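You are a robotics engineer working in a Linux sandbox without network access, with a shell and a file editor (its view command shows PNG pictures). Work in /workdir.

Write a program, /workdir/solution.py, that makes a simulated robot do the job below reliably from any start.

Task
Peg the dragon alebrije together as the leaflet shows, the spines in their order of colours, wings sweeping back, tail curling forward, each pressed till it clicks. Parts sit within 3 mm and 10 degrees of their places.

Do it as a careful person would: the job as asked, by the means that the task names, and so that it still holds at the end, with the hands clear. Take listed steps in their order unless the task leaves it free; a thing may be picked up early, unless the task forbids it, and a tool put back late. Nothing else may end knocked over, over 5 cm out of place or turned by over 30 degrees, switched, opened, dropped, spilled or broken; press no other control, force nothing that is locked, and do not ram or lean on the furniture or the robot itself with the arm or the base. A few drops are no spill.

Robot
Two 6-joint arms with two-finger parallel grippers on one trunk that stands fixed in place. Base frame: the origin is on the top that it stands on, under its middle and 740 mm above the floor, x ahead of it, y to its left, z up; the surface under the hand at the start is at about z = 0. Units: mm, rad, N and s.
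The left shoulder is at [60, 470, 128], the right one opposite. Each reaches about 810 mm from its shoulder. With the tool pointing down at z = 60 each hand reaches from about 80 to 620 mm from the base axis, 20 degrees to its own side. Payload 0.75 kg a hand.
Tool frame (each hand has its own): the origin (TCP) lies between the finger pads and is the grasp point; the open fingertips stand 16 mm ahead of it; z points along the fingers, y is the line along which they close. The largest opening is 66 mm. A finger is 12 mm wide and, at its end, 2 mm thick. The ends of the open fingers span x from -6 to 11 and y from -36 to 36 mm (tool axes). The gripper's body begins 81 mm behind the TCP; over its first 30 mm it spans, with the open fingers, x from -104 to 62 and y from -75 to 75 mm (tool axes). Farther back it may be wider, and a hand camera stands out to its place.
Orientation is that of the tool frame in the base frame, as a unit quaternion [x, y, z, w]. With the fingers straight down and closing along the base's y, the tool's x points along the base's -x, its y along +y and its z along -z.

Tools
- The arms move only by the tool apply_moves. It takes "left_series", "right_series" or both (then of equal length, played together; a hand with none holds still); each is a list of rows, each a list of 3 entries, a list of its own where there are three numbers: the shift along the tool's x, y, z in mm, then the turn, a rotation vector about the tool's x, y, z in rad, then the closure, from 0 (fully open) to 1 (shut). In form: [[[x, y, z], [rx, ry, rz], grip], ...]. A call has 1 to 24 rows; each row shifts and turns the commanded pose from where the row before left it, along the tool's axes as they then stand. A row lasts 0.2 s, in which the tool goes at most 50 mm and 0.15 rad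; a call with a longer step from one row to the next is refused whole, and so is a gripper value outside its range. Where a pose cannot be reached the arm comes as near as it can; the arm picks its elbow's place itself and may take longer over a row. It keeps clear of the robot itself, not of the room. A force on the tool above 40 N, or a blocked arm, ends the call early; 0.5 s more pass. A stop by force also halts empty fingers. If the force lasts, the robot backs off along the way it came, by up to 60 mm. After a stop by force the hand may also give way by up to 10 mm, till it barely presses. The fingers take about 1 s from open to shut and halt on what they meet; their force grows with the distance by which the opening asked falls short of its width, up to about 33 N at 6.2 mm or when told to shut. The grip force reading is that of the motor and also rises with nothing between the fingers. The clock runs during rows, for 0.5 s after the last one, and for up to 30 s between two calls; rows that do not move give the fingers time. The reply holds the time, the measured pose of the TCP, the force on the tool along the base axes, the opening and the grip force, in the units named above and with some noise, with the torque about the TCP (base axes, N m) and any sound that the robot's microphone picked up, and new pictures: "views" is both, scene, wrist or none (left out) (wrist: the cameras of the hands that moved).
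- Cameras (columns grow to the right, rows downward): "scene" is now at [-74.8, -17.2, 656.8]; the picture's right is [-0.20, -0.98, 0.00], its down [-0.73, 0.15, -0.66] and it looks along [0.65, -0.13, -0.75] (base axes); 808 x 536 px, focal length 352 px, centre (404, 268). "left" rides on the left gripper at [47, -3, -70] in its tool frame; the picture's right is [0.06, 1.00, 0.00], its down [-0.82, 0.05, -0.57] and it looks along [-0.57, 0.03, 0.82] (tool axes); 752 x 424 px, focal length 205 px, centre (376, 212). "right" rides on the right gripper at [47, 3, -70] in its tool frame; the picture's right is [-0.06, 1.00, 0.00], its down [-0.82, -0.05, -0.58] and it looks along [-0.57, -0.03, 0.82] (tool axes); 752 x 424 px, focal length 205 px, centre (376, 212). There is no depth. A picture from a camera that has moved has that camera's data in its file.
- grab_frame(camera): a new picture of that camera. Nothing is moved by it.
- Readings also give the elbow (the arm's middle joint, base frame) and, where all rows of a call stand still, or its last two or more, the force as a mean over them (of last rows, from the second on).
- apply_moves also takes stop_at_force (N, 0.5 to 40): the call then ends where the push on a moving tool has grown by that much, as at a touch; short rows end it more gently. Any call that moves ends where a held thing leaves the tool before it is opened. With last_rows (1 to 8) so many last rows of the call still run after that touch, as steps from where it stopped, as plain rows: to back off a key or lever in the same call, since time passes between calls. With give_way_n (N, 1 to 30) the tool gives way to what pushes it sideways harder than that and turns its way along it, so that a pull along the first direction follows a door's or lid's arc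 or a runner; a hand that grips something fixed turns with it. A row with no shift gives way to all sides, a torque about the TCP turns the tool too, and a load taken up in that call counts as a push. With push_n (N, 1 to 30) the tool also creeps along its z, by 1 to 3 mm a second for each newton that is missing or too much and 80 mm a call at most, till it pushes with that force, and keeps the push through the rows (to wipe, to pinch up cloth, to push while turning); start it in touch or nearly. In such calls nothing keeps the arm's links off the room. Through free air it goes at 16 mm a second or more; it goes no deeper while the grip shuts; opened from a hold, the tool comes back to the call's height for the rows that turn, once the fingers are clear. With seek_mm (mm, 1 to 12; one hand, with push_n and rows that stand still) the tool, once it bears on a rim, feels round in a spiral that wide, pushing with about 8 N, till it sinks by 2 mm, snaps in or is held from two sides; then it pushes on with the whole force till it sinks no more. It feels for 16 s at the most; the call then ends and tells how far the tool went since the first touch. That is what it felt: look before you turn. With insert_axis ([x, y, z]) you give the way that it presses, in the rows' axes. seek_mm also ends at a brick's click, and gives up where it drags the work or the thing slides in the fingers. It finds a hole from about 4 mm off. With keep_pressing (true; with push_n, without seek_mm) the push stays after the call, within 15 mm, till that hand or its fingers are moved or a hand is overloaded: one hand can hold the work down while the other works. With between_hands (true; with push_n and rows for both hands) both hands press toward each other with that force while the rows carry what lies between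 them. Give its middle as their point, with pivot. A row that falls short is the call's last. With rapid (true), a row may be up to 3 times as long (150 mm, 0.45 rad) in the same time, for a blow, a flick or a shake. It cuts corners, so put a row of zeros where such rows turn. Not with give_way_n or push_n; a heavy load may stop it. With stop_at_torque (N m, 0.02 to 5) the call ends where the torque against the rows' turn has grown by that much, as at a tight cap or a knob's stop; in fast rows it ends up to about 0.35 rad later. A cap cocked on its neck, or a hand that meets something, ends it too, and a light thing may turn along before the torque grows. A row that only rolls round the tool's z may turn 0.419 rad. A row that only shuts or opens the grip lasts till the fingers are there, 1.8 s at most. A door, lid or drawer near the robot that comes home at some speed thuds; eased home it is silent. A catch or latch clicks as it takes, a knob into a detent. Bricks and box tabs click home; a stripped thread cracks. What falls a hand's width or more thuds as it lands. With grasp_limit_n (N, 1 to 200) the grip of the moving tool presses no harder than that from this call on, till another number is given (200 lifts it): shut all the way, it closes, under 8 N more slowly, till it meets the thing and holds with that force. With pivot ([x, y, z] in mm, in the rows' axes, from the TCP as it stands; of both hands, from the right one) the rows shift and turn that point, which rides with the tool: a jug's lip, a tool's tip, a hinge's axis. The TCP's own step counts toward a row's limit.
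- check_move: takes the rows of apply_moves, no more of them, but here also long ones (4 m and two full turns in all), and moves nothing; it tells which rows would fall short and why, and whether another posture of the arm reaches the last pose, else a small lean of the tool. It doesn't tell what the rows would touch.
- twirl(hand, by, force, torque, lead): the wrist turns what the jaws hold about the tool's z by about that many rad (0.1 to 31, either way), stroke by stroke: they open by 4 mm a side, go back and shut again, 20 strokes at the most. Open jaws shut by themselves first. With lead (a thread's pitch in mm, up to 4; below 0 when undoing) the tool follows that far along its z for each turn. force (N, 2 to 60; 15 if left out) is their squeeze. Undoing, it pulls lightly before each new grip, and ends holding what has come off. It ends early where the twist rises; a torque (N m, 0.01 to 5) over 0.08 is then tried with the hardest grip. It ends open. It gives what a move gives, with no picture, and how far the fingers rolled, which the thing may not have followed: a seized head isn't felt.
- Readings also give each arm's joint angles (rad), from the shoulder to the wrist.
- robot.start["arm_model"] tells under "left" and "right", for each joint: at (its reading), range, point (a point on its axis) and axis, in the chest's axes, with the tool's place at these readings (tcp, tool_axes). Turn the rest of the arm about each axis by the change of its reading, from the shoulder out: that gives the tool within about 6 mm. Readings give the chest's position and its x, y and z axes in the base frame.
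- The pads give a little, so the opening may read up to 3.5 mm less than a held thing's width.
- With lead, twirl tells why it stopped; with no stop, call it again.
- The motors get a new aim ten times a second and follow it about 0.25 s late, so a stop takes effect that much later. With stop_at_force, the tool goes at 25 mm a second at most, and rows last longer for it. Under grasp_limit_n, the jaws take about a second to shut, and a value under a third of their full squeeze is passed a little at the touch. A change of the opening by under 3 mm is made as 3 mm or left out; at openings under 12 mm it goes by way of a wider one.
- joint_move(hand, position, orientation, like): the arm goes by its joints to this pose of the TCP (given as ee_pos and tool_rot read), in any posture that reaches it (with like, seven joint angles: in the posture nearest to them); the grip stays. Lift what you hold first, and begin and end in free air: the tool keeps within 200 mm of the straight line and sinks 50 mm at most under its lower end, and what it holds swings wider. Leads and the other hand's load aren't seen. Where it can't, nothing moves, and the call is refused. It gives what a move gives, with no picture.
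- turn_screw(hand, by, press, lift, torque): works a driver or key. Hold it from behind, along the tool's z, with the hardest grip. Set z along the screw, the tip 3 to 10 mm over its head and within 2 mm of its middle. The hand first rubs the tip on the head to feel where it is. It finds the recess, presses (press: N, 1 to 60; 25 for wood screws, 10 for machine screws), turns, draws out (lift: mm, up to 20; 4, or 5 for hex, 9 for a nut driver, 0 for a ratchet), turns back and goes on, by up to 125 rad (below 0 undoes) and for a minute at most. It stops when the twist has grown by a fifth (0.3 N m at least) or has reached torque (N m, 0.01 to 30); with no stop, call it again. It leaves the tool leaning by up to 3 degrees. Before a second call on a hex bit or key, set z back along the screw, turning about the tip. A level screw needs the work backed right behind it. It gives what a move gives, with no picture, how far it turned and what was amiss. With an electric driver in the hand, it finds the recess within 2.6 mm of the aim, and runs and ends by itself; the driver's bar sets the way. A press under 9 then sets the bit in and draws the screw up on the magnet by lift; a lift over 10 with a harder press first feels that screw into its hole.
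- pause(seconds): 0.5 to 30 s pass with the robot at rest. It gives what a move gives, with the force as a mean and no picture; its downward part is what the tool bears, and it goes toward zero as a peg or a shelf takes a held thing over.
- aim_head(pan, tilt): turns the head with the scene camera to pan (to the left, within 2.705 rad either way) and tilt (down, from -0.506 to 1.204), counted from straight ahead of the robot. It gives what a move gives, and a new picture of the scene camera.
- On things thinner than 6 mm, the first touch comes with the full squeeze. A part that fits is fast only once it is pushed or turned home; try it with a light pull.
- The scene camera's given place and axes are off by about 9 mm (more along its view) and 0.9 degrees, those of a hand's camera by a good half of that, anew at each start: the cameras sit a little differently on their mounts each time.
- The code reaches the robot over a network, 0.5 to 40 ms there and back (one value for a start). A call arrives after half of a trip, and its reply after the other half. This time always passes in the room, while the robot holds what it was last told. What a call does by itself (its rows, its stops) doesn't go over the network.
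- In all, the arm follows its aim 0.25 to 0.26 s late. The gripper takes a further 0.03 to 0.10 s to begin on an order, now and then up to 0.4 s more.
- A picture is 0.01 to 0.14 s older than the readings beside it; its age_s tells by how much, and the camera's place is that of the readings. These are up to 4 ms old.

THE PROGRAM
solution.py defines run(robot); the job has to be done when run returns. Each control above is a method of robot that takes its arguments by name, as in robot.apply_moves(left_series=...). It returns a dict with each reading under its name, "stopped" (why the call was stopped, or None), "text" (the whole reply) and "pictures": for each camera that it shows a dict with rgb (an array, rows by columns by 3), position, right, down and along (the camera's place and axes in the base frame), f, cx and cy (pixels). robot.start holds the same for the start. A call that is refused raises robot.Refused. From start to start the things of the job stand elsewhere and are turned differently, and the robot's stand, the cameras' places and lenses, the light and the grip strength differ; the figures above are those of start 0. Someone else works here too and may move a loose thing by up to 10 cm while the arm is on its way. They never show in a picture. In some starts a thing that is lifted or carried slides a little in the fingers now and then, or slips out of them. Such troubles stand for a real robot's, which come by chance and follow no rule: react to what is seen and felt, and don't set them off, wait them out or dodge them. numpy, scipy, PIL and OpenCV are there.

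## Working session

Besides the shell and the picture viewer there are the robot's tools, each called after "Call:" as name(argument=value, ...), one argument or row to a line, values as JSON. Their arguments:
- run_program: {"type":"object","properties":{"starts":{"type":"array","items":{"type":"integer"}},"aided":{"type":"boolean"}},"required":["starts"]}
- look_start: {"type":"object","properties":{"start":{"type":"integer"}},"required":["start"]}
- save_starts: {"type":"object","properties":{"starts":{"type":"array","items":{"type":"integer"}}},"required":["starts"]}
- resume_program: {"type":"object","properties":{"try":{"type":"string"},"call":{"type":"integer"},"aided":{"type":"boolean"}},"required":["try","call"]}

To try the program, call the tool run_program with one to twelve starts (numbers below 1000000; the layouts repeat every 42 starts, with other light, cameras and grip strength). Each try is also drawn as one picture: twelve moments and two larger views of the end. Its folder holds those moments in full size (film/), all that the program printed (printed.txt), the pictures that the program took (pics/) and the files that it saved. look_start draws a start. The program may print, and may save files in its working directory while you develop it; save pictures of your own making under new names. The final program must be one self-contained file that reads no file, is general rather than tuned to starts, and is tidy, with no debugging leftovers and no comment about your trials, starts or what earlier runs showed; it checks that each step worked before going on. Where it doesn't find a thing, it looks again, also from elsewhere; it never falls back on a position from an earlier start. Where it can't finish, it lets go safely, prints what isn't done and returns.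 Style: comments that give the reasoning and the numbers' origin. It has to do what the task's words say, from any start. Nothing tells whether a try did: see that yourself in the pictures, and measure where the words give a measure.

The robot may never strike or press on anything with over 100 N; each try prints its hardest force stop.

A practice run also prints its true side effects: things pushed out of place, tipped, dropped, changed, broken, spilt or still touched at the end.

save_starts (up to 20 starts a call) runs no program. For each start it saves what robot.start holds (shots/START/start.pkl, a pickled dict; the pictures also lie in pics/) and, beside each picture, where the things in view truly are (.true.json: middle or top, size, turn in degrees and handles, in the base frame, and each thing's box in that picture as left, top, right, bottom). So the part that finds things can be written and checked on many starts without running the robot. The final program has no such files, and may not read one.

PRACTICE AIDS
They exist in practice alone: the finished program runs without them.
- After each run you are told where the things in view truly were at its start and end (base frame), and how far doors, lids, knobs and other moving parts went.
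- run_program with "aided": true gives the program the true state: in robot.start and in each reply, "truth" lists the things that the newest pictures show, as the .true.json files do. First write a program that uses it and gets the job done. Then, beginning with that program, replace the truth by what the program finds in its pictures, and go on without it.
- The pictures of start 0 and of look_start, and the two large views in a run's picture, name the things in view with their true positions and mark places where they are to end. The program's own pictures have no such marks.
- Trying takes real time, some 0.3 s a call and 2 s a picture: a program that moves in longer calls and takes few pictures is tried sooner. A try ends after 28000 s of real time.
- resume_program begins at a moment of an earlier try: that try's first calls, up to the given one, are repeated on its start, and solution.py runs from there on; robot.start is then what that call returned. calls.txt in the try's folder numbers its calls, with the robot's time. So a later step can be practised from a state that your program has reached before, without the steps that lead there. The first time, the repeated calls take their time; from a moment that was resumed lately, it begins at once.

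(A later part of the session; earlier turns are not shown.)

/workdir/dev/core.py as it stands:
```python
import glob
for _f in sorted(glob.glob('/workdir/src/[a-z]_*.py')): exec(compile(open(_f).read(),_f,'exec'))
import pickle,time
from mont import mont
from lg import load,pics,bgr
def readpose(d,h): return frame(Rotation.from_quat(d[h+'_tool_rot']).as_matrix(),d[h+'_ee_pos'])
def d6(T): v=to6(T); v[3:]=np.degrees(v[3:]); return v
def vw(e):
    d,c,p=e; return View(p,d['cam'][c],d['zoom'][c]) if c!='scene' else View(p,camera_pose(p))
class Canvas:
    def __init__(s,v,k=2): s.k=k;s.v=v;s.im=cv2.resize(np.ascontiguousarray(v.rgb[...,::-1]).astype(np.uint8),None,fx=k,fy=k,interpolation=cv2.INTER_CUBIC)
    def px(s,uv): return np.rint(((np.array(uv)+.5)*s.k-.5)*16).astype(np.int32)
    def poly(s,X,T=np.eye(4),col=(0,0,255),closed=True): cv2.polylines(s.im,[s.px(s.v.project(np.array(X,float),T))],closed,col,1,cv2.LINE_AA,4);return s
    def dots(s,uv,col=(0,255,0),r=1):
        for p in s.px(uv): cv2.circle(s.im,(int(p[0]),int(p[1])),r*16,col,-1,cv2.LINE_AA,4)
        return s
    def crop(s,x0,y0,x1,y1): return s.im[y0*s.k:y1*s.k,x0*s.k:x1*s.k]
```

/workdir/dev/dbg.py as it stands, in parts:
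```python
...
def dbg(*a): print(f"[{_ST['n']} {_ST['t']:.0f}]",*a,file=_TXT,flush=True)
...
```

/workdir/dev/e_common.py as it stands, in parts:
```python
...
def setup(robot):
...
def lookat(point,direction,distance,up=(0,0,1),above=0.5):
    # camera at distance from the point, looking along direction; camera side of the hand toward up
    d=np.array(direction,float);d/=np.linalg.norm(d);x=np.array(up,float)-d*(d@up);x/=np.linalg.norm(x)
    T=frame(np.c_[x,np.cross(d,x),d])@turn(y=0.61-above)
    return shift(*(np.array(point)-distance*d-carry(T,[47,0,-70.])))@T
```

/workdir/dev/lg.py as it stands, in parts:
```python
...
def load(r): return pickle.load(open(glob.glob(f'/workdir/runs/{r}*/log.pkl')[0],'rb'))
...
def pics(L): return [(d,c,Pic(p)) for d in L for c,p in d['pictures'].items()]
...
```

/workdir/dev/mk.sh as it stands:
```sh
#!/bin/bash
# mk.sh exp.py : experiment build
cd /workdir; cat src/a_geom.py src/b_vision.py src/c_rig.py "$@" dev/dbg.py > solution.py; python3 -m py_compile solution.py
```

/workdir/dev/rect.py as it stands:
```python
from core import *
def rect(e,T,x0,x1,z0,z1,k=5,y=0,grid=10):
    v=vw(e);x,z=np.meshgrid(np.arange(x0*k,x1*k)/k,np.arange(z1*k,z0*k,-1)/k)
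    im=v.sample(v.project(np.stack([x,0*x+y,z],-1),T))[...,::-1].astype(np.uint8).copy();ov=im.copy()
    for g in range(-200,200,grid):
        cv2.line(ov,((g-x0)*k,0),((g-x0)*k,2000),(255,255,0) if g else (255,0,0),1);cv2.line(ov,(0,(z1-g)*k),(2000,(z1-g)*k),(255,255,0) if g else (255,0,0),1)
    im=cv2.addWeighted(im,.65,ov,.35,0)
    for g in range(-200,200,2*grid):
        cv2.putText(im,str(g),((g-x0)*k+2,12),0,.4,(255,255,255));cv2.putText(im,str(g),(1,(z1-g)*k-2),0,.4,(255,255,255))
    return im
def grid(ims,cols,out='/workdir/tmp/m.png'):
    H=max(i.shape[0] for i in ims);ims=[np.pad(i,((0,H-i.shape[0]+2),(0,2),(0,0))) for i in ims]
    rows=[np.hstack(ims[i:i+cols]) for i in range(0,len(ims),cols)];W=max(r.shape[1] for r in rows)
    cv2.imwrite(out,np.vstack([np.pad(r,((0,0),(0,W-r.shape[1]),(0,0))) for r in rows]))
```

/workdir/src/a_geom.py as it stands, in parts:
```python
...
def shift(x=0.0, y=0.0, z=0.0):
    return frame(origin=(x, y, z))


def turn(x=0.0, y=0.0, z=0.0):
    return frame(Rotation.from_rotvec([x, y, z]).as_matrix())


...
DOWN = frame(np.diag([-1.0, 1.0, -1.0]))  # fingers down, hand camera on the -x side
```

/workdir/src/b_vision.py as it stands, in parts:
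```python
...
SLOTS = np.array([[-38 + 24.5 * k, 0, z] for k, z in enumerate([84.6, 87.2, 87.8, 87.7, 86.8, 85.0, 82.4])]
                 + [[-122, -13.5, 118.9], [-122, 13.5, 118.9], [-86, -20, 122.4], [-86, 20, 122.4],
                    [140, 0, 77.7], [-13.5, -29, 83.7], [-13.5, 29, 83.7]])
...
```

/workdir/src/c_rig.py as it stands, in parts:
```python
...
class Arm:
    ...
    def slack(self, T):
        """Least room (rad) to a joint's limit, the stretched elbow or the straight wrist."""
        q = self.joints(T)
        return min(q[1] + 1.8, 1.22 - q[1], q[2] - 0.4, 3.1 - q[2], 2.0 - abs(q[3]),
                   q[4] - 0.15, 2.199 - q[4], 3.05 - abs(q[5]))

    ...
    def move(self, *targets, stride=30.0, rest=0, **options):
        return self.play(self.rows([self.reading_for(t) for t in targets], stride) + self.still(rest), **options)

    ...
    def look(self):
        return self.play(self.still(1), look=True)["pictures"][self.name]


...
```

```bash
cd /workdir
cat > dev/e11.py <<'EOF'
def run(robot):
    rig,paint=setup(robot);L,R=rig.arms
    V=lookat([230,-90,340],[0,-1,0],250,above=0.25);dbg('slack',L.slack(V),V[:3,3])
    R.move(shift(230,-120,250)@DOWN)
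    L.move(shift(0,60,30)@V,V,rest=1)
    for yaw,w in ((0,66),(np.pi/2,20),(-np.pi/2,66),(np.pi/2,66)):
        R.grip=1-w/66;R.move(shift(230,-90,255)@turn(z=yaw)@DOWN,rest=3);L.look()
    R.grip=1-20/66;R.move(shift(230,-90,340)@turn(x=np.pi/2)@DOWN,rest=3);L.look()
    R.move(shift(260,-330,250)@DOWN)
    V=lookat([0,0,200],[-1,-0.5,-0.3],330,above=0.3);dbg('slack',L.slack(V),V[:3,3])
    L.move(shift(300,120,330)@turn(z=np.pi)@DOWN,rest=1);L.look()
    L.move(shift(150,250,330)@turn(z=-2.0)@DOWN,rest=1);L.look()
EOF
dev/mk.sh dev/e_common.py dev/e11.py
```

```text
(no output)
```

Call:
run_program(
  starts=[16],
  aided=true,
)

```text
start 16: the program ran to its end; ended at 102 s after 45 calls; force stops 0; side effects: none; picture: runs/029_start16/film.png
truly, at the start (base frame, mm): dragon body middle [251.0, 11.0, 62.0], turned -160.0 degrees; red spine middle [291.0, 376.0, 28.0], turned -66.0 degrees; orange spine middle [246.0, 328.0, 31.0], turned -66.0 degrees; yellow spine middle [332.0, 285.0, 34.0], turned -66.0 degrees; green spine middle [287.0, 237.0, 35.0], turned -66.0 degrees; blue spine middle [226.0, 374.0, 34.0], turned -66.0 degrees; purple spine middle [311.0, 330.0, 31.0], turned -66.0 degrees; pink spine middle [267.0, 283.0, 28.0], turned -66.0 degrees; white horn middle [320.0, -391.0, 34.0], turned -111.0 degrees; yellow ear middle [356.0, -298.0, 39.0], turned -111.0 degrees; orange wing middle [382.0, -342.0, 56.0], turned -111.0 degrees; white horn middle [303.0, -438.0, 34.0], turned -111.0 degrees; yellow ear middle [338.0, -345.0, 39.0], turned -111.0 degrees; orange wing middle [419.0, -356.0, 56.0], turned -111.0 degrees; green tail middle [366.0, -454.0, 63.0], turned -111.0 degrees; leaflet middle [556.0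, 3.0, 133.0], turned -85.0 degrees
truly, at the end (base frame, mm): dragon body middle [251.0, 11.0, 62.0], turned -160.0 degrees; red spine middle [291.0, 376.0, 28.0], turned -66.0 degrees; orange spine middle [246.0, 328.0, 31.0], turned -66.0 degrees; yellow spine middle [332.0, 285.0, 34.0], turned -66.0 degrees; green spine middle [287.0, 237.0, 35.0], turned -66.0 degrees; blue spine middle [226.0, 374.0, 34.0], turned -66.0 degrees; purple spine middle [311.0, 330.0, 31.0], turned -66.0 degrees; pink spine middle [267.0, 283.0, 28.0], turned -66.0 degrees; white horn middle [320.0, -391.0, 34.0], turned -111.0 degrees; yellow ear middle [356.0, -298.0, 39.0], turned -111.0 degrees; orange wing middle [382.0, -342.0, 56.0], turned -111.0 degrees; white horn middle [303.0, -438.0, 34.0], turned -111.0 degrees; yellow ear middle [338.0, -345.0, 39.0], turned -111.0 degrees; orange wing middle [419.0, -356.0, 56.0], turned -111.0 degrees; green tail middle [366.0, -454.0, 63.0], turned -111.0 degrees; wing drying board middle [362.0, -380.0, 9.0], turned -111.0 degrees
```

```bash
cd /workdir; tail -n 14 runs/029*/dbg.txt | cut -c1-200; cd dev; python3 - <<'EOF'
from rect import *
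L=load('029');P=pics(L)
def Tm(i,rot): return P[i][0]['tool']['right']@rot
F=turn(x=np.pi)  # z up
grid([rect(P[10],Tm(10,F),-120,120,-25,230,2,0,10),rect(P[11],Tm(11,F@turn(z=np.pi/2)),-120,120,-25,230,2,0),rect(P[12],Tm(12,F@turn(z=np.pi/2)),-120,120,-25,230,2,0),rect(P[14],Tm(14,turn(x=np.pi/2)),-120,120,-110,110,2,-60),cv2.resize(bgr(P[15][2]),None,fx=.65,fy=.65),cv2.resize(bgr(P[16][2]),None,fx=.65,fy=.65)],3)
EOF
```

```text
[22 43] PIC 8 right
[22 43] right right board innov [-1.04 -1.88  0.38  0.43  0.06 -0.03] True -> [ 365.87 -379.79 -111.05] 1.0
[24 47] PIC 9 right
[24 47] right right board innov [-0.09  0.34  0.61 -0.09 -0.01 -0.09] True -> [ 366.27 -379.46 -111.19] 1.001
[24 47] fingers [ 6.19  3.94 -3.01  0.07  0.51 -0.35] cal [ 0.57 -0.03 -0.21 -0.46 -1.33  0.1 ] [ 0.5   0.86 -0.44 -0.12  0.58 -0.33]
[24 47] slack -0.44724406269768835 [230.    77.93 320.67]
[29 60] PIC 10 left
[31 65] PIC 11 left
[34 72] PIC 12 left
[37 80] PIC 13 left
[39 85] PIC 14 left
[40 89] slack 0.22887111008826944 [220.53 110.26 241.92]
[43 99] PIC 15 left
[45 102] PIC 16 left
```

View /workdir/tmp/m.png

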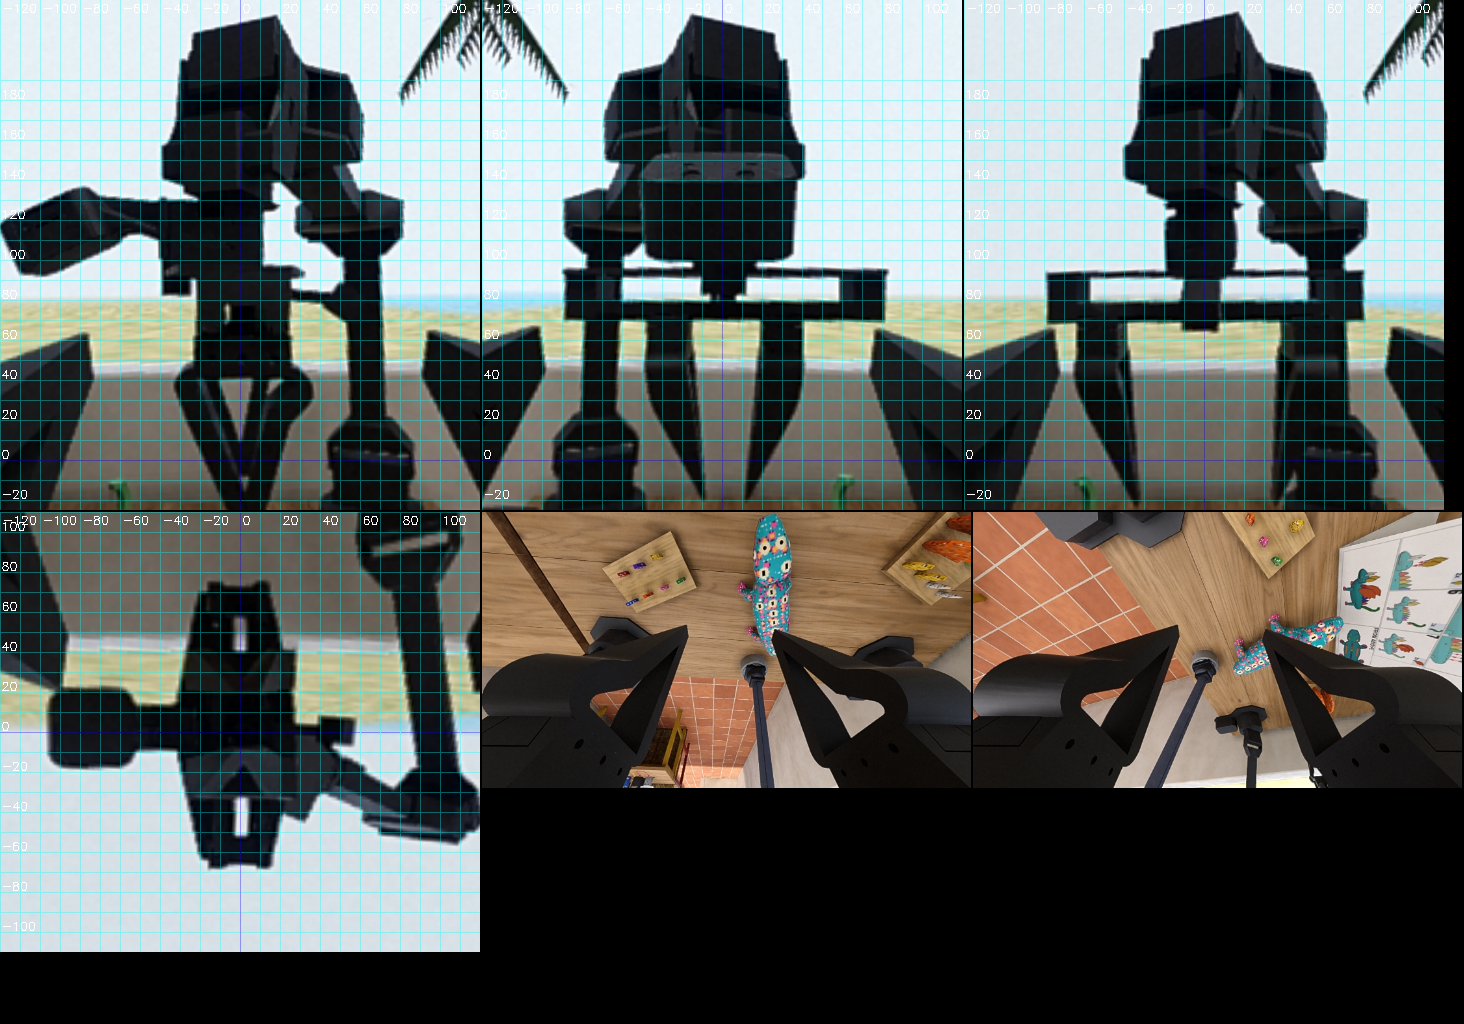

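```bash
cd /workdir; ls; wc -l src/* dev/*; cat src/a_geom.py
```

```text
__pycache__
dev
pics
runs
shots
solution.py
src
start0
tmp
  344 src/b_vision.py
  229 src/c_rig.py
   13 dev/col1.py
   17 dev/core.py
   25 dev/dbg.py
   27 dev/e1.py
   18 dev/e10.py
   12 dev/e11.py
   45 dev/e2.py
   26 dev/e3.py
   26 dev/e4.py
   44 dev/e5.py
   27 dev/e6.py
   23 dev/e7.py
   10 dev/e8.py
    8 dev/e9.py
   67 dev/e_common.py
   63 dev/fing1.py
   12 dev/fitshape.py
   15 dev/hyst.py
   42 dev/kin1.py
   21 dev/kin2.py
   23 dev/lag1.py
   13 dev/lag2.py
   10 dev/lag3.py
   16 dev/lag4.py
   10 dev/lg.py
    3 dev/mk.sh
   12 dev/mont.py
   14 dev/rect.py
   17 dev/rel.py
   28 dev/sfm1.py
   58 dev/sfm2.py
   57 dev/sfm3.py
    6 dev/sh.py
   41 dev/sweep.py
   25 dev/t1.py
   10 dev/t2.py
   17 dev/tab.py
   28 dev/x1.py
   32 dev/x2.py
   19 dev/x3.py
   70 dev/x_base.py
 1683 total
import cv2
import numpy as np
from scipy import ndimage
from scipy.optimize import least_squares, linear_sum_assignment
from scipy.spatial.transform import Rotation

# ---------------------------------------------------------------------------
# Frames: 4 x 4 matrices, in mm and rad.
# ---------------------------------------------------------------------------


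def frame(axes=np.eye(3), origin=(0, 0, 0)):
    T = np.eye(4)
    T[:3, :3], T[:3, 3] = axes, origin
    return T


def shift(x=0.0, y=0.0, z=0.0):
    return frame(origin=(x, y, z))


def turn(x=0.0, y=0.0, z=0.0):
    return frame(Rotation.from_rotvec([x, y, z]).as_matrix())


def from6(v):
    return shift(*v[:3]) @ turn(*v[3:6])


def to6(T):
    return np.r_[T[:3, 3], Rotation.from_matrix(T[:3, :3]).as_rotvec()]


def inv(T):
    return frame(T[:3, :3].T, -T[:3, :3].T @ T[:3, 3])


def carry(T, points):
    return np.asarray(points, float) @ T[:3, :3].T + T[:3, 3]


def on_table(x, y, yaw):
    return shift(x, y) @ turn(z=yaw)


def yaw_of(T):
    return np.arctan2(T[1, 0], T[0, 0])


def wrap(angle):
    return (angle + np.pi) % (2 * np.pi) - np.pi


def jacobian(function, x, step=1e-4):
    base = function(x)
    return base, np.array([function(x + step * e) - base for e in np.eye(len(x))]).T / step


DOWN = frame(np.diag([-1.0, 1.0, -1.0]))  # fingers down, hand camera on the -x side
```

```bash
cd /workdir; cat src/b_vision.py
```

```text
# ---------------------------------------------------------------------------
# Pictures
# ---------------------------------------------------------------------------


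class View:
    """A picture with the pinhole camera that took it (x right, y down, z ahead)."""

    def __init__(self, picture, pose, zoom=1.0):
        self.rgb = np.asarray(picture["rgb"], np.float32)[..., :3]
        self.pose = pose
        self.f = picture["f"] * zoom
        self.centre = np.array([picture["cx"], picture["cy"]]) - 0.5  # to pixel indices

    def project(self, points, T=np.eye(4)):
        p = carry(inv(self.pose) @ T, points)
        return self.f * p[..., :2] / np.maximum(p[..., 2:], 1.0) + self.centre

    def holds(self, uv, margin=2):
        size = np.array(self.rgb.shape[1::-1])
        return np.all((uv >= margin) & (uv < size - 1 - margin), axis=-1)

    def sample(self, uv, image=None):
        flat = np.asarray(uv, np.float32).reshape(-1, uv.shape[-2], 2)
        image = self.rgb if image is None else image
        out = cv2.remap(image, flat, None, cv2.INTER_LINEAR, borderMode=cv2.BORDER_REPLICATE)
        return out.reshape(uv.shape[:-1] + image.shape[2:])


def camera_pose(picture):
    axes = np.array([picture["right"], picture["down"], picture["along"]], float).T
    return frame(Rotation.from_matrix(axes).as_matrix(), picture["position"])


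def fit_pose(view, T, spread, points, uv, normals=None, noise=0.3, start=None):
    """Pose that brings model points onto their pixels, or onto the edges through them.

    T with its spread (6 standard deviations, in its own axes) is what is expected. Returns the
    pose, each point's miss in px, and the picture's evidence: a 7 x 8 matrix E such that
    |E @ (change of pose, relative change of focal length, 1)| is the misfit in standard deviations.
    """
    def miss(pose, zoom=0.0):
        d = (view.project(points, pose) - view.centre) * (1 + zoom) + view.centre - uv
        return d if normals is None else np.sum(d * normals, axis=1, keepdims=True)

    pose = T if start is None else start
    prior = np.diag(1 / np.asarray(spread, float) ** 2)
    noise *= max(1.0, len(points) / 40) ** 0.5  # close neighbours share their errors
    for scale in (4, 2.5, 1.5, 1, 0.7, 0.7, None):  # a Cauchy weight (px) that narrows as the fit closes in
        r, J = jacobian(lambda v: miss(pose @ from6(v), v[6]).ravel(), np.zeros(7))
        size = np.linalg.norm(r.reshape(len(points), -1), axis=1)
        weight = np.repeat(1 / (noise * np.hypot(1, size / (scale or 0.7))), len(r) // len(points))
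        r, J = weight * r, weight[:, None] * J
        if scale is None:
            return pose, size, np.linalg.qr(np.vstack([np.c_[J, r], np.zeros((8, 8))]), mode="r")[:7]
        J = J[:, :6]
        pose = pose @ from6(-np.linalg.solve(J.T @ J + prior, J.T @ r + prior @ to6(inv(T) @ pose)))


def trace_edge(view, T, a, b, inside, reach, strength):
    """Follow the straight model edge a-b in the picture, at most reach px from its expected place.

    strength(inner colours, outer colours) rates a step from 0 to 1. The line with the best sum
    wins, so wood grain and parts standing in front of the edge do not mislead. Returns the
    model points, their pixels, the edge's normals and the mean rating along the line.
    """
    points = np.linspace(a, b, 60)
    uv = view.project(points, T)
    keep = view.holds(uv, 4) & (carry(inv(view.pose) @ T, points)[:, 2] > 15)
    length = np.linalg.norm(uv[keep][-1] - uv[keep][0]) if keep.sum() > 5 else 0
    if length < 6:
        return np.zeros((0, 3)), np.zeros((0, 2)), np.zeros((0, 2)), 0.0
    stride = max(1, int(2 * keep.sum() / length))
    points, uv = points[keep][::stride], uv[keep][::stride]
    along = (uv[-1] - uv[0]) / np.linalg.norm(uv[-1] - uv[0])
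    normal = np.array([-along[1], along[0]])
    normal *= np.sign(normal @ (uv[0] - view.project(np.array(inside, float), T)))
    steps = np.arange(-2 * int(reach) - 8, 2 * int(reach) + 9)  # half pixels
    colours = view.sample(uv[:, None] + 0.5 * steps[:, None] * normal)
    smooth = ndimage.uniform_filter1d(colours, 3, axis=1)
    rating = strength(smooth[:, :-8], smooth[:, 8:])[:, 4:-4]
    rating = rating * (0.8 + 0.2 * np.tanh(np.abs(smooth[:, 7:-9] - smooth[:, 9:-7]).sum(2) / 60))
    share = (uv - uv[0]) @ along / ((uv[-1] - uv[0]) @ along)
    ends = np.arange(rating.shape[1])
    pairs = np.array([(i, j) for i in ends for j in ends if abs(i - j) <= 4 + 0.25 * length])
    lines = np.rint(pairs[:, :1] * (1 - share) + pairs[:, 1:] * share).astype(int)
    rows = np.arange(len(uv))
    line = lines[np.argmax(rating[rows, lines].sum(1))]
    # The step lies where the colour is half way from the inner to the outer one.
    window = colours[rows[:, None], line[:, None] + 8 + np.arange(-5, 6)]
    inner, outer = window[:, :2].mean(1), window[:, -2:].mean(1)
    span = outer - inner
    mix = np.einsum("nkc,nc->nk", window - inner[:, None], span) / (np.sum(span ** 2, 1)[:, None] + 1e-6)
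    offset = 0.5 * (steps[line + 8] + np.sum(0.5 - np.clip(mix[:, 1:-1], 0, 1), axis=1))
    good = rating[rows, line] > 0.35
    return (points[good], (uv + offset[:, None] * normal)[good], np.tile(normal, (good.sum(), 1)),
            rating[rows, line].mean())


def brightness_step(inner, outer):
    return np.log((inner.sum(-1) + 20) / (outer.sum(-1) + 20))


# Outline of a finger in the tool frame, y counted outward from its gripping face: the tip's
# two inner corners, the end of the far edge, the tip's outer corner, the end of the outer edge.
# Triangulated from hand pictures; it agrees with the stated 12 mm width and 2 mm tip.
FINGER = np.array([[7.1, 0, 15.8], [-2.6, 0, 16], [-11.8, 0, -40], [7.1, 1.7, 15.8], [14, 7.9, -10]])
FINGER_EDGES = ((3, 4, 0.06, 0.9), (0, 1, 0.2, 0.8), (1, 2, 0.05, 0.85))


def finger_edges(opening):
    for side in (-1, 1):
        corners = (FINGER + [0, opening / 2 - 0.5, 0]) * [1, side, 1]
        for i, j, first, last in FINGER_EDGES:
            a, d = corners[i], corners[j] - corners[i]
            yield a + first * d, a + last * d, corners.mean(0)


def darker_inside(inner, outer):
    return np.clip(-brightness_step(inner, outer) / 0.6, 0, 1) * (inner.max(-1) < 110)


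def find_fingers(shots):
    """Pose of the fingers in the tool frame that the camera data name, from (view, opening) pairs.

    The camera's stated place is off by up to about a centimetre, far more than a slot forgives.
    """
    axis = np.arange(-21, 21.1, 1.5)
    tries = np.stack(np.meshgrid(axis, axis, axis), -1).reshape(-1, 3)
    rating = 0
    for view, opening in shots:  # several backgrounds, since a dark one hides the fingers
        soft = cv2.GaussianBlur(view.rgb, (0, 0), 1.5)
        for a, b, inside in finger_edges(opening):
            p, q, c = view.project(np.array([a, b, inside]))
            normal = np.array([p[1] - q[1], q[0] - p[0]]) / np.linalg.norm(q - p)
            normal *= 4 * np.sign(normal @ (p - c))
            uv = view.project(np.linspace(a, b, 5) + tries[:, None])
            rating += darker_inside(view.sample(uv - normal, soft), view.sample(uv + normal, soft)).mean(1)
    T = shift(*tries[np.argmax(rating)])
    for reach in (8, 3):
        found = [trace_edge(v, T, a, b, c, reach, darker_inside) for v, w in shots for a, b, c in finger_edges(w)]
        found = [f if f[3] > 0.55 else (f[0][:0], f[1][:0], f[2][:0], 0) for f in found]
        clear = np.array([f[3] > 0 for f in found]).reshape(len(shots), -1)
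        if not clear.any(0).all():  # each of the six edges has to show in some picture
            return None
        points, uv, normals = (np.concatenate([f[k] for f in found]) for k in range(3))
        T, miss, _ = fit_pose(view, np.eye(4), [6, 6, 6, 0.004, 0.004, 0.004], points, uv, normals, 0.4, T)
    return T if np.mean(miss < 1) > 0.7 else None


# ---------------------------------------------------------------------------
# The drying boards
# ---------------------------------------------------------------------------

BOARD = np.array([[-100, -60, 18], [100, -60, 18], [100, 60, 18], [-100, 60, 18]], float)


def yellowness(rgb):
    """About 0.045 higher on the pale boards than on the oak top, whatever the light and shade."""
    return np.log(rgb + 8) @ np.array([-0.62, 1.0, -0.38], np.float32)


def fit_board(view, T, spread, reach):
    """Pose of a board from the four edges of its top, or None where they are not seen."""
    inner = np.stack(np.meshgrid(np.linspace(-85, 85, 12), np.linspace(-48, 48, 8), [18]), -1).reshape(-1, 3)
    pose = T
    for reach in (reach, max(3, reach / 3), 3):
        uv = view.project(inner, pose)
        if view.holds(uv).sum() < 10:
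            return None
        wood = np.median(yellowness(view.sample(uv[view.holds(uv)])))
        eye = carry(inv(pose), view.pose[:3, 3])
        found = []
        for a, b in zip(BOARD, np.roll(BOARD, -1, axis=0)):
            side_shows = (eye - a)[:2] @ (a + b)[:2] > 4 * np.linalg.norm((a + b)[:2])

            def strength(inner, outer):
                lighter = np.clip(brightness_step(inner, outer) / 0.2, -0.5, 1)
                paler = np.clip((yellowness(inner) - yellowness(outer)) / 0.035, -0.5, 1)
                rating = lighter if side_shows else 0.6 * paler + 0.4 * lighter
                plain = (np.abs(yellowness(inner) - wood) < 0.035) & (np.abs(yellowness(outer) - wood) < 0.11)
                return rating * plain * (brightness_step(inner, outer) < 1.3)

            found.append(trace_edge(view, pose, a, b, (0, 0, 18), reach, strength))
        found = [f for f in found if f[3] > 0.15 and len(f[0]) > 6]
        if len(found) < 2:
            return None
        points, uv, normals = (np.concatenate([f[k] for f in found]) for k in range(3))
        pose, miss, evidence = fit_pose(view, T, spread, points, uv, normals, 0.4, pose)
    close = points[miss < 1]
    long_edges, ends = np.sum(np.abs(close[:, 1]) > 59.9), np.sum(np.abs(close[:, 0]) > 99.9)
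    return (pose, evidence) if long_edges > 15 and ends > 8 and len(close) > 0.7 * len(points) else None


# ---------------------------------------------------------------------------
# The dragon's body: origin on the table under its middle, x toward the tail.
# All figures are triangulated from hand pictures and scaled to its 321 x 124 mm.
# ---------------------------------------------------------------------------

SLOTS = np.array([[-38 + 24.5 * k, 0, z] for k, z in enumerate([84.6, 87.2, 87.8, 87.7, 86.8, 85.0, 82.4])]
                 + [[-122, -13.5, 118.9], [-122, 13.5, 118.9], [-86, -20, 122.4], [-86, 20, 122.4],
                    [140, 0, 77.7], [-13.5, -29, 83.7], [-13.5, 29, 83.7]])
# Cross sections: x, half width, height of the ridge. The neck lies between -69 and -58.
SECTIONS = np.array([
    [-160, 12, 104.3], [-143, 21, 111.7], [-122, 29, 119.6], [-90, 33, 124.2], [-76, 32, 122.8],
    [-69, 28, 120.9], [-58, 24, 81.8], [-38, 34, 85.0], [-12, 41, 87.5], [25, 43.5, 88.0],
    [60, 41, 86.9], [90, 36, 84.6], [120, 29, 81.0], [145, 20, 76.9], [158, 13, 72.7]])


def upper_side(x, y):
    """Points of the dragon's upper side, and whether they lie on its well-measured middle part."""
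    width, ridge = (np.interp(x, SECTIONS[:, 0], SECTIONS[:, k]) for k in (1, 2))
    u = np.minimum(np.abs(y) / width, 1)
    z = ridge - width * (np.where(x < -63, 0.05, 0.11) * u ** 2 + 0.3 * u ** 6)
    return np.stack([x, y, z], -1), (u < 0.86) & (np.abs(x) < 157) & ((x < -70) | (x > -56))


def find_slots(view):
    """Centres of black blobs with a cream ring round them."""
    low, high, grey = view.rgb.min(2), view.rgb.max(2), view.rgb.mean(2)
    cream = cv2.dilate(cv2.GaussianBlur(low, (0, 0), 0.8), np.ones((15, 15), np.uint8))
    dark = (grey < 0.5 * cream) & (high - low < 0.3 * cream) & (cream > 70)
    _, labels, boxes, _ = cv2.connectedComponentsWithStats(dark.astype(np.uint8), connectivity=4)
    square, centres = np.ones((3, 3), np.uint8), []
    for label, (x, y, w, h, area) in enumerate(boxes):
        if label == 0 or not 8 <= area <= 1500 or not view.holds(np.array([[x, y], [x + w, y + h]]), 4).all():
            continue
        box = np.s_[y - 4:y + h + 4, x - 4:x + w + 4]
        blob = (labels[box] == label).astype(np.uint8)
        grown = cv2.dilate(blob, square)
        ring = cv2.dilate(grown, square) > grown
        level = np.median(cream[box][blob > 0])
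        if np.mean(low[box][ring] > 0.68 * level) < 0.8 or np.percentile(grey[box][blob > 0], 25) > 0.35 * level:
            continue
        light, black = np.median(grey[box][ring]), np.percentile(grey[box][blob > 0], 40)
        weight = np.maximum(np.clip((light - grey[box]) / (light - black), 0, 1) * grown, cv2.erode(blob, square))
        centres.append(np.array(ndimage.center_of_mass(weight))[::-1] + [x - 4, y - 4])
    return np.array(centres).reshape(-1, 2)


def fit_slots(view, T, spread):
    """Pose of the bare dragon from the pattern of its slots, or None."""
    seen = find_slots(view)
    if len(seen) < 8:
        return None

    def pair(uv, limit):
        distance = np.linalg.norm(uv[:, None] - seen, axis=2)
        near = distance.min(1) < limit
        return near, seen[distance.argmin(1)[near]]

    tries = [T @ on_table(x, y, a) for x in range(-32, 33, 4) for y in range(-32, 33, 4)
             for a in np.radians(range(-12, 13, 3))]
    uv = np.array([view.project(SLOTS, t) for t in tries])
    rating = np.exp(-(np.linalg.norm(uv[:, :, None] - seen, axis=3).min(2) / 7) ** 2).sum(1)
    best = None
    for index in np.argsort(-rating)[:8]:
        pose = tries[index]
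        for limit in (11, 7, 4):
            near, pixels = pair(view.project(SLOTS, pose), limit)
            if near.sum() < 6:
                break
            pose, miss, evidence = fit_pose(view, T, spread, SLOTS[near], pixels, None, 0.15, pose)
        else:
            count = np.sum(miss < 1)
            if count >= 9 and (best is None or count > best[0]):
                best = count, pose, evidence
    return best and best[1:]


class Paint:
    """The dragon's painted pattern as seen from above, learnt while its slots are still empty.

    Later pictures show few free slots; the pattern still gives the whole pose, and it does
    not repeat, so one slot is never taken for its neighbour.
    """
    CELL = 0.7  # mm, about what a pixel of a hand camera covers at work

    def __init__(self):
        self.points, self.valid = upper_side(*self.grid(0))
        self.colour = np.zeros(self.points.shape, np.float32)
        self.weight = np.zeros(self.valid.shape, np.float32)

    def grid(self, border):
        return np.meshgrid(self.CELL * np.arange(-230 - border, 231 + border),
                           self.CELL * np.arange(-60 - border, 61 + border))

    def learn(self, view, T):
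        uv = view.project(self.points, T)
        ray = carry(inv(T), view.pose[:3, 3]) - self.points
        steep = np.clip(ray[..., 2] / np.linalg.norm(ray, axis=2), 0, 1)
        black = cv2.morphologyEx((view.rgb.max(2) < 85).astype(np.uint8), cv2.MORPH_OPEN, np.ones((5, 5)))
        _, labels, boxes, _ = cv2.connectedComponentsWithStats(black)
        fingers = cv2.dilate(black * (boxes[labels, 4] > 2000).astype(np.uint8), np.ones((9, 9)))
        weight = view.holds(uv) * (view.sample(uv, fingers) == 0) * steep ** 10 * (steep > 0.6)
        self.colour += view.sample(uv) * weight[..., None]
        self.weight += weight

    def match(self, view, T, reach):
        """Patches of the pattern, and the pixels where they show within reach mm of pose T."""
        half, border = 10, int(reach / self.CELL) + 1
        pattern = self.colour / (self.weight[..., None] + 1e-9)
        x, y = self.grid(border)
        # The step down at the neck would tear the picture apart, so head and back are unrolled separately.
        unrolled = []
        for low, high in ((-157, -70), (-56, 157)):
            surface = upper_side(np.clip(x, low, high), y)[0]
            surface[..., 0] = x
            uv = view.project(surface, T)
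            unrolled.append((uv, view.sample(uv), view.holds(uv, 14)))
        usable = ndimage.uniform_filter((self.valid & (self.weight > 1e-3)).astype(float), 2 * half + 1) > 0.9
        points, pixels = [], []
        for i in range(half, usable.shape[0] - half, 9):
            for j in range(half, usable.shape[1] - half, 9):
                uv, image, shown = unrolled[int(self.points[i, j, 0] > -63)]
                patch = pattern[i - half:i + half + 1, j - half:j + half + 1]
                if not usable[i, j] or not shown[i + border, j + border] or patch.std((0, 1)).max() < 25:
                    continue
                size = half + 2 * border + 1
                score = cv2.matchTemplate(image[i - half:i + size, j - half:j + size], patch, cv2.TM_CCOEFF_NORMED)
                r, c = np.unravel_index(np.argmax(score), score.shape)
                if score[r, c] < 0.8 or not (0 < r < 2 * border and 0 < c < 2 * border):
                    continue
                peak = [k + 0.5 * (s[0] - s[2]) / (s[0] - 2 * s[1] + s[2] - 1e-9)
                        for k, s in ((i + r, score[r - 1:r + 2, c]), (j + c, score[r, c - 1:c + 2]))]
                points.append(self.points[i, j])
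                pixels.append([ndimage.map_coordinates(uv[..., k], np.array(peak)[:, None], order=1)[0] for k in (0, 1)])
        return np.array(points).reshape(-1, 3), np.array(pixels).reshape(-1, 2)

    def fit(self, view, T, spread, reach):
        pose = T
        for reach in (reach, 4, 2):
            points, pixels = self.match(view, pose, reach)
            if len(points) < 10:
                return None
            if reach > 4:  # start from the shift that most patches agree on
                moved = pixels - view.project(points, pose)
                agree = np.linalg.norm(moved[:, None] - moved, axis=2) < 0.5 * reach
                chosen = agree[np.argmax(agree.sum(1))]
                points, pixels = points[chosen], pixels[chosen]
            pose, miss, evidence = fit_pose(view, T, spread, points, pixels, None, 0.4, pose)
        return (pose, evidence) if np.sum(miss < 1.2) >= max(12, 0.6 * len(miss)) else None
```

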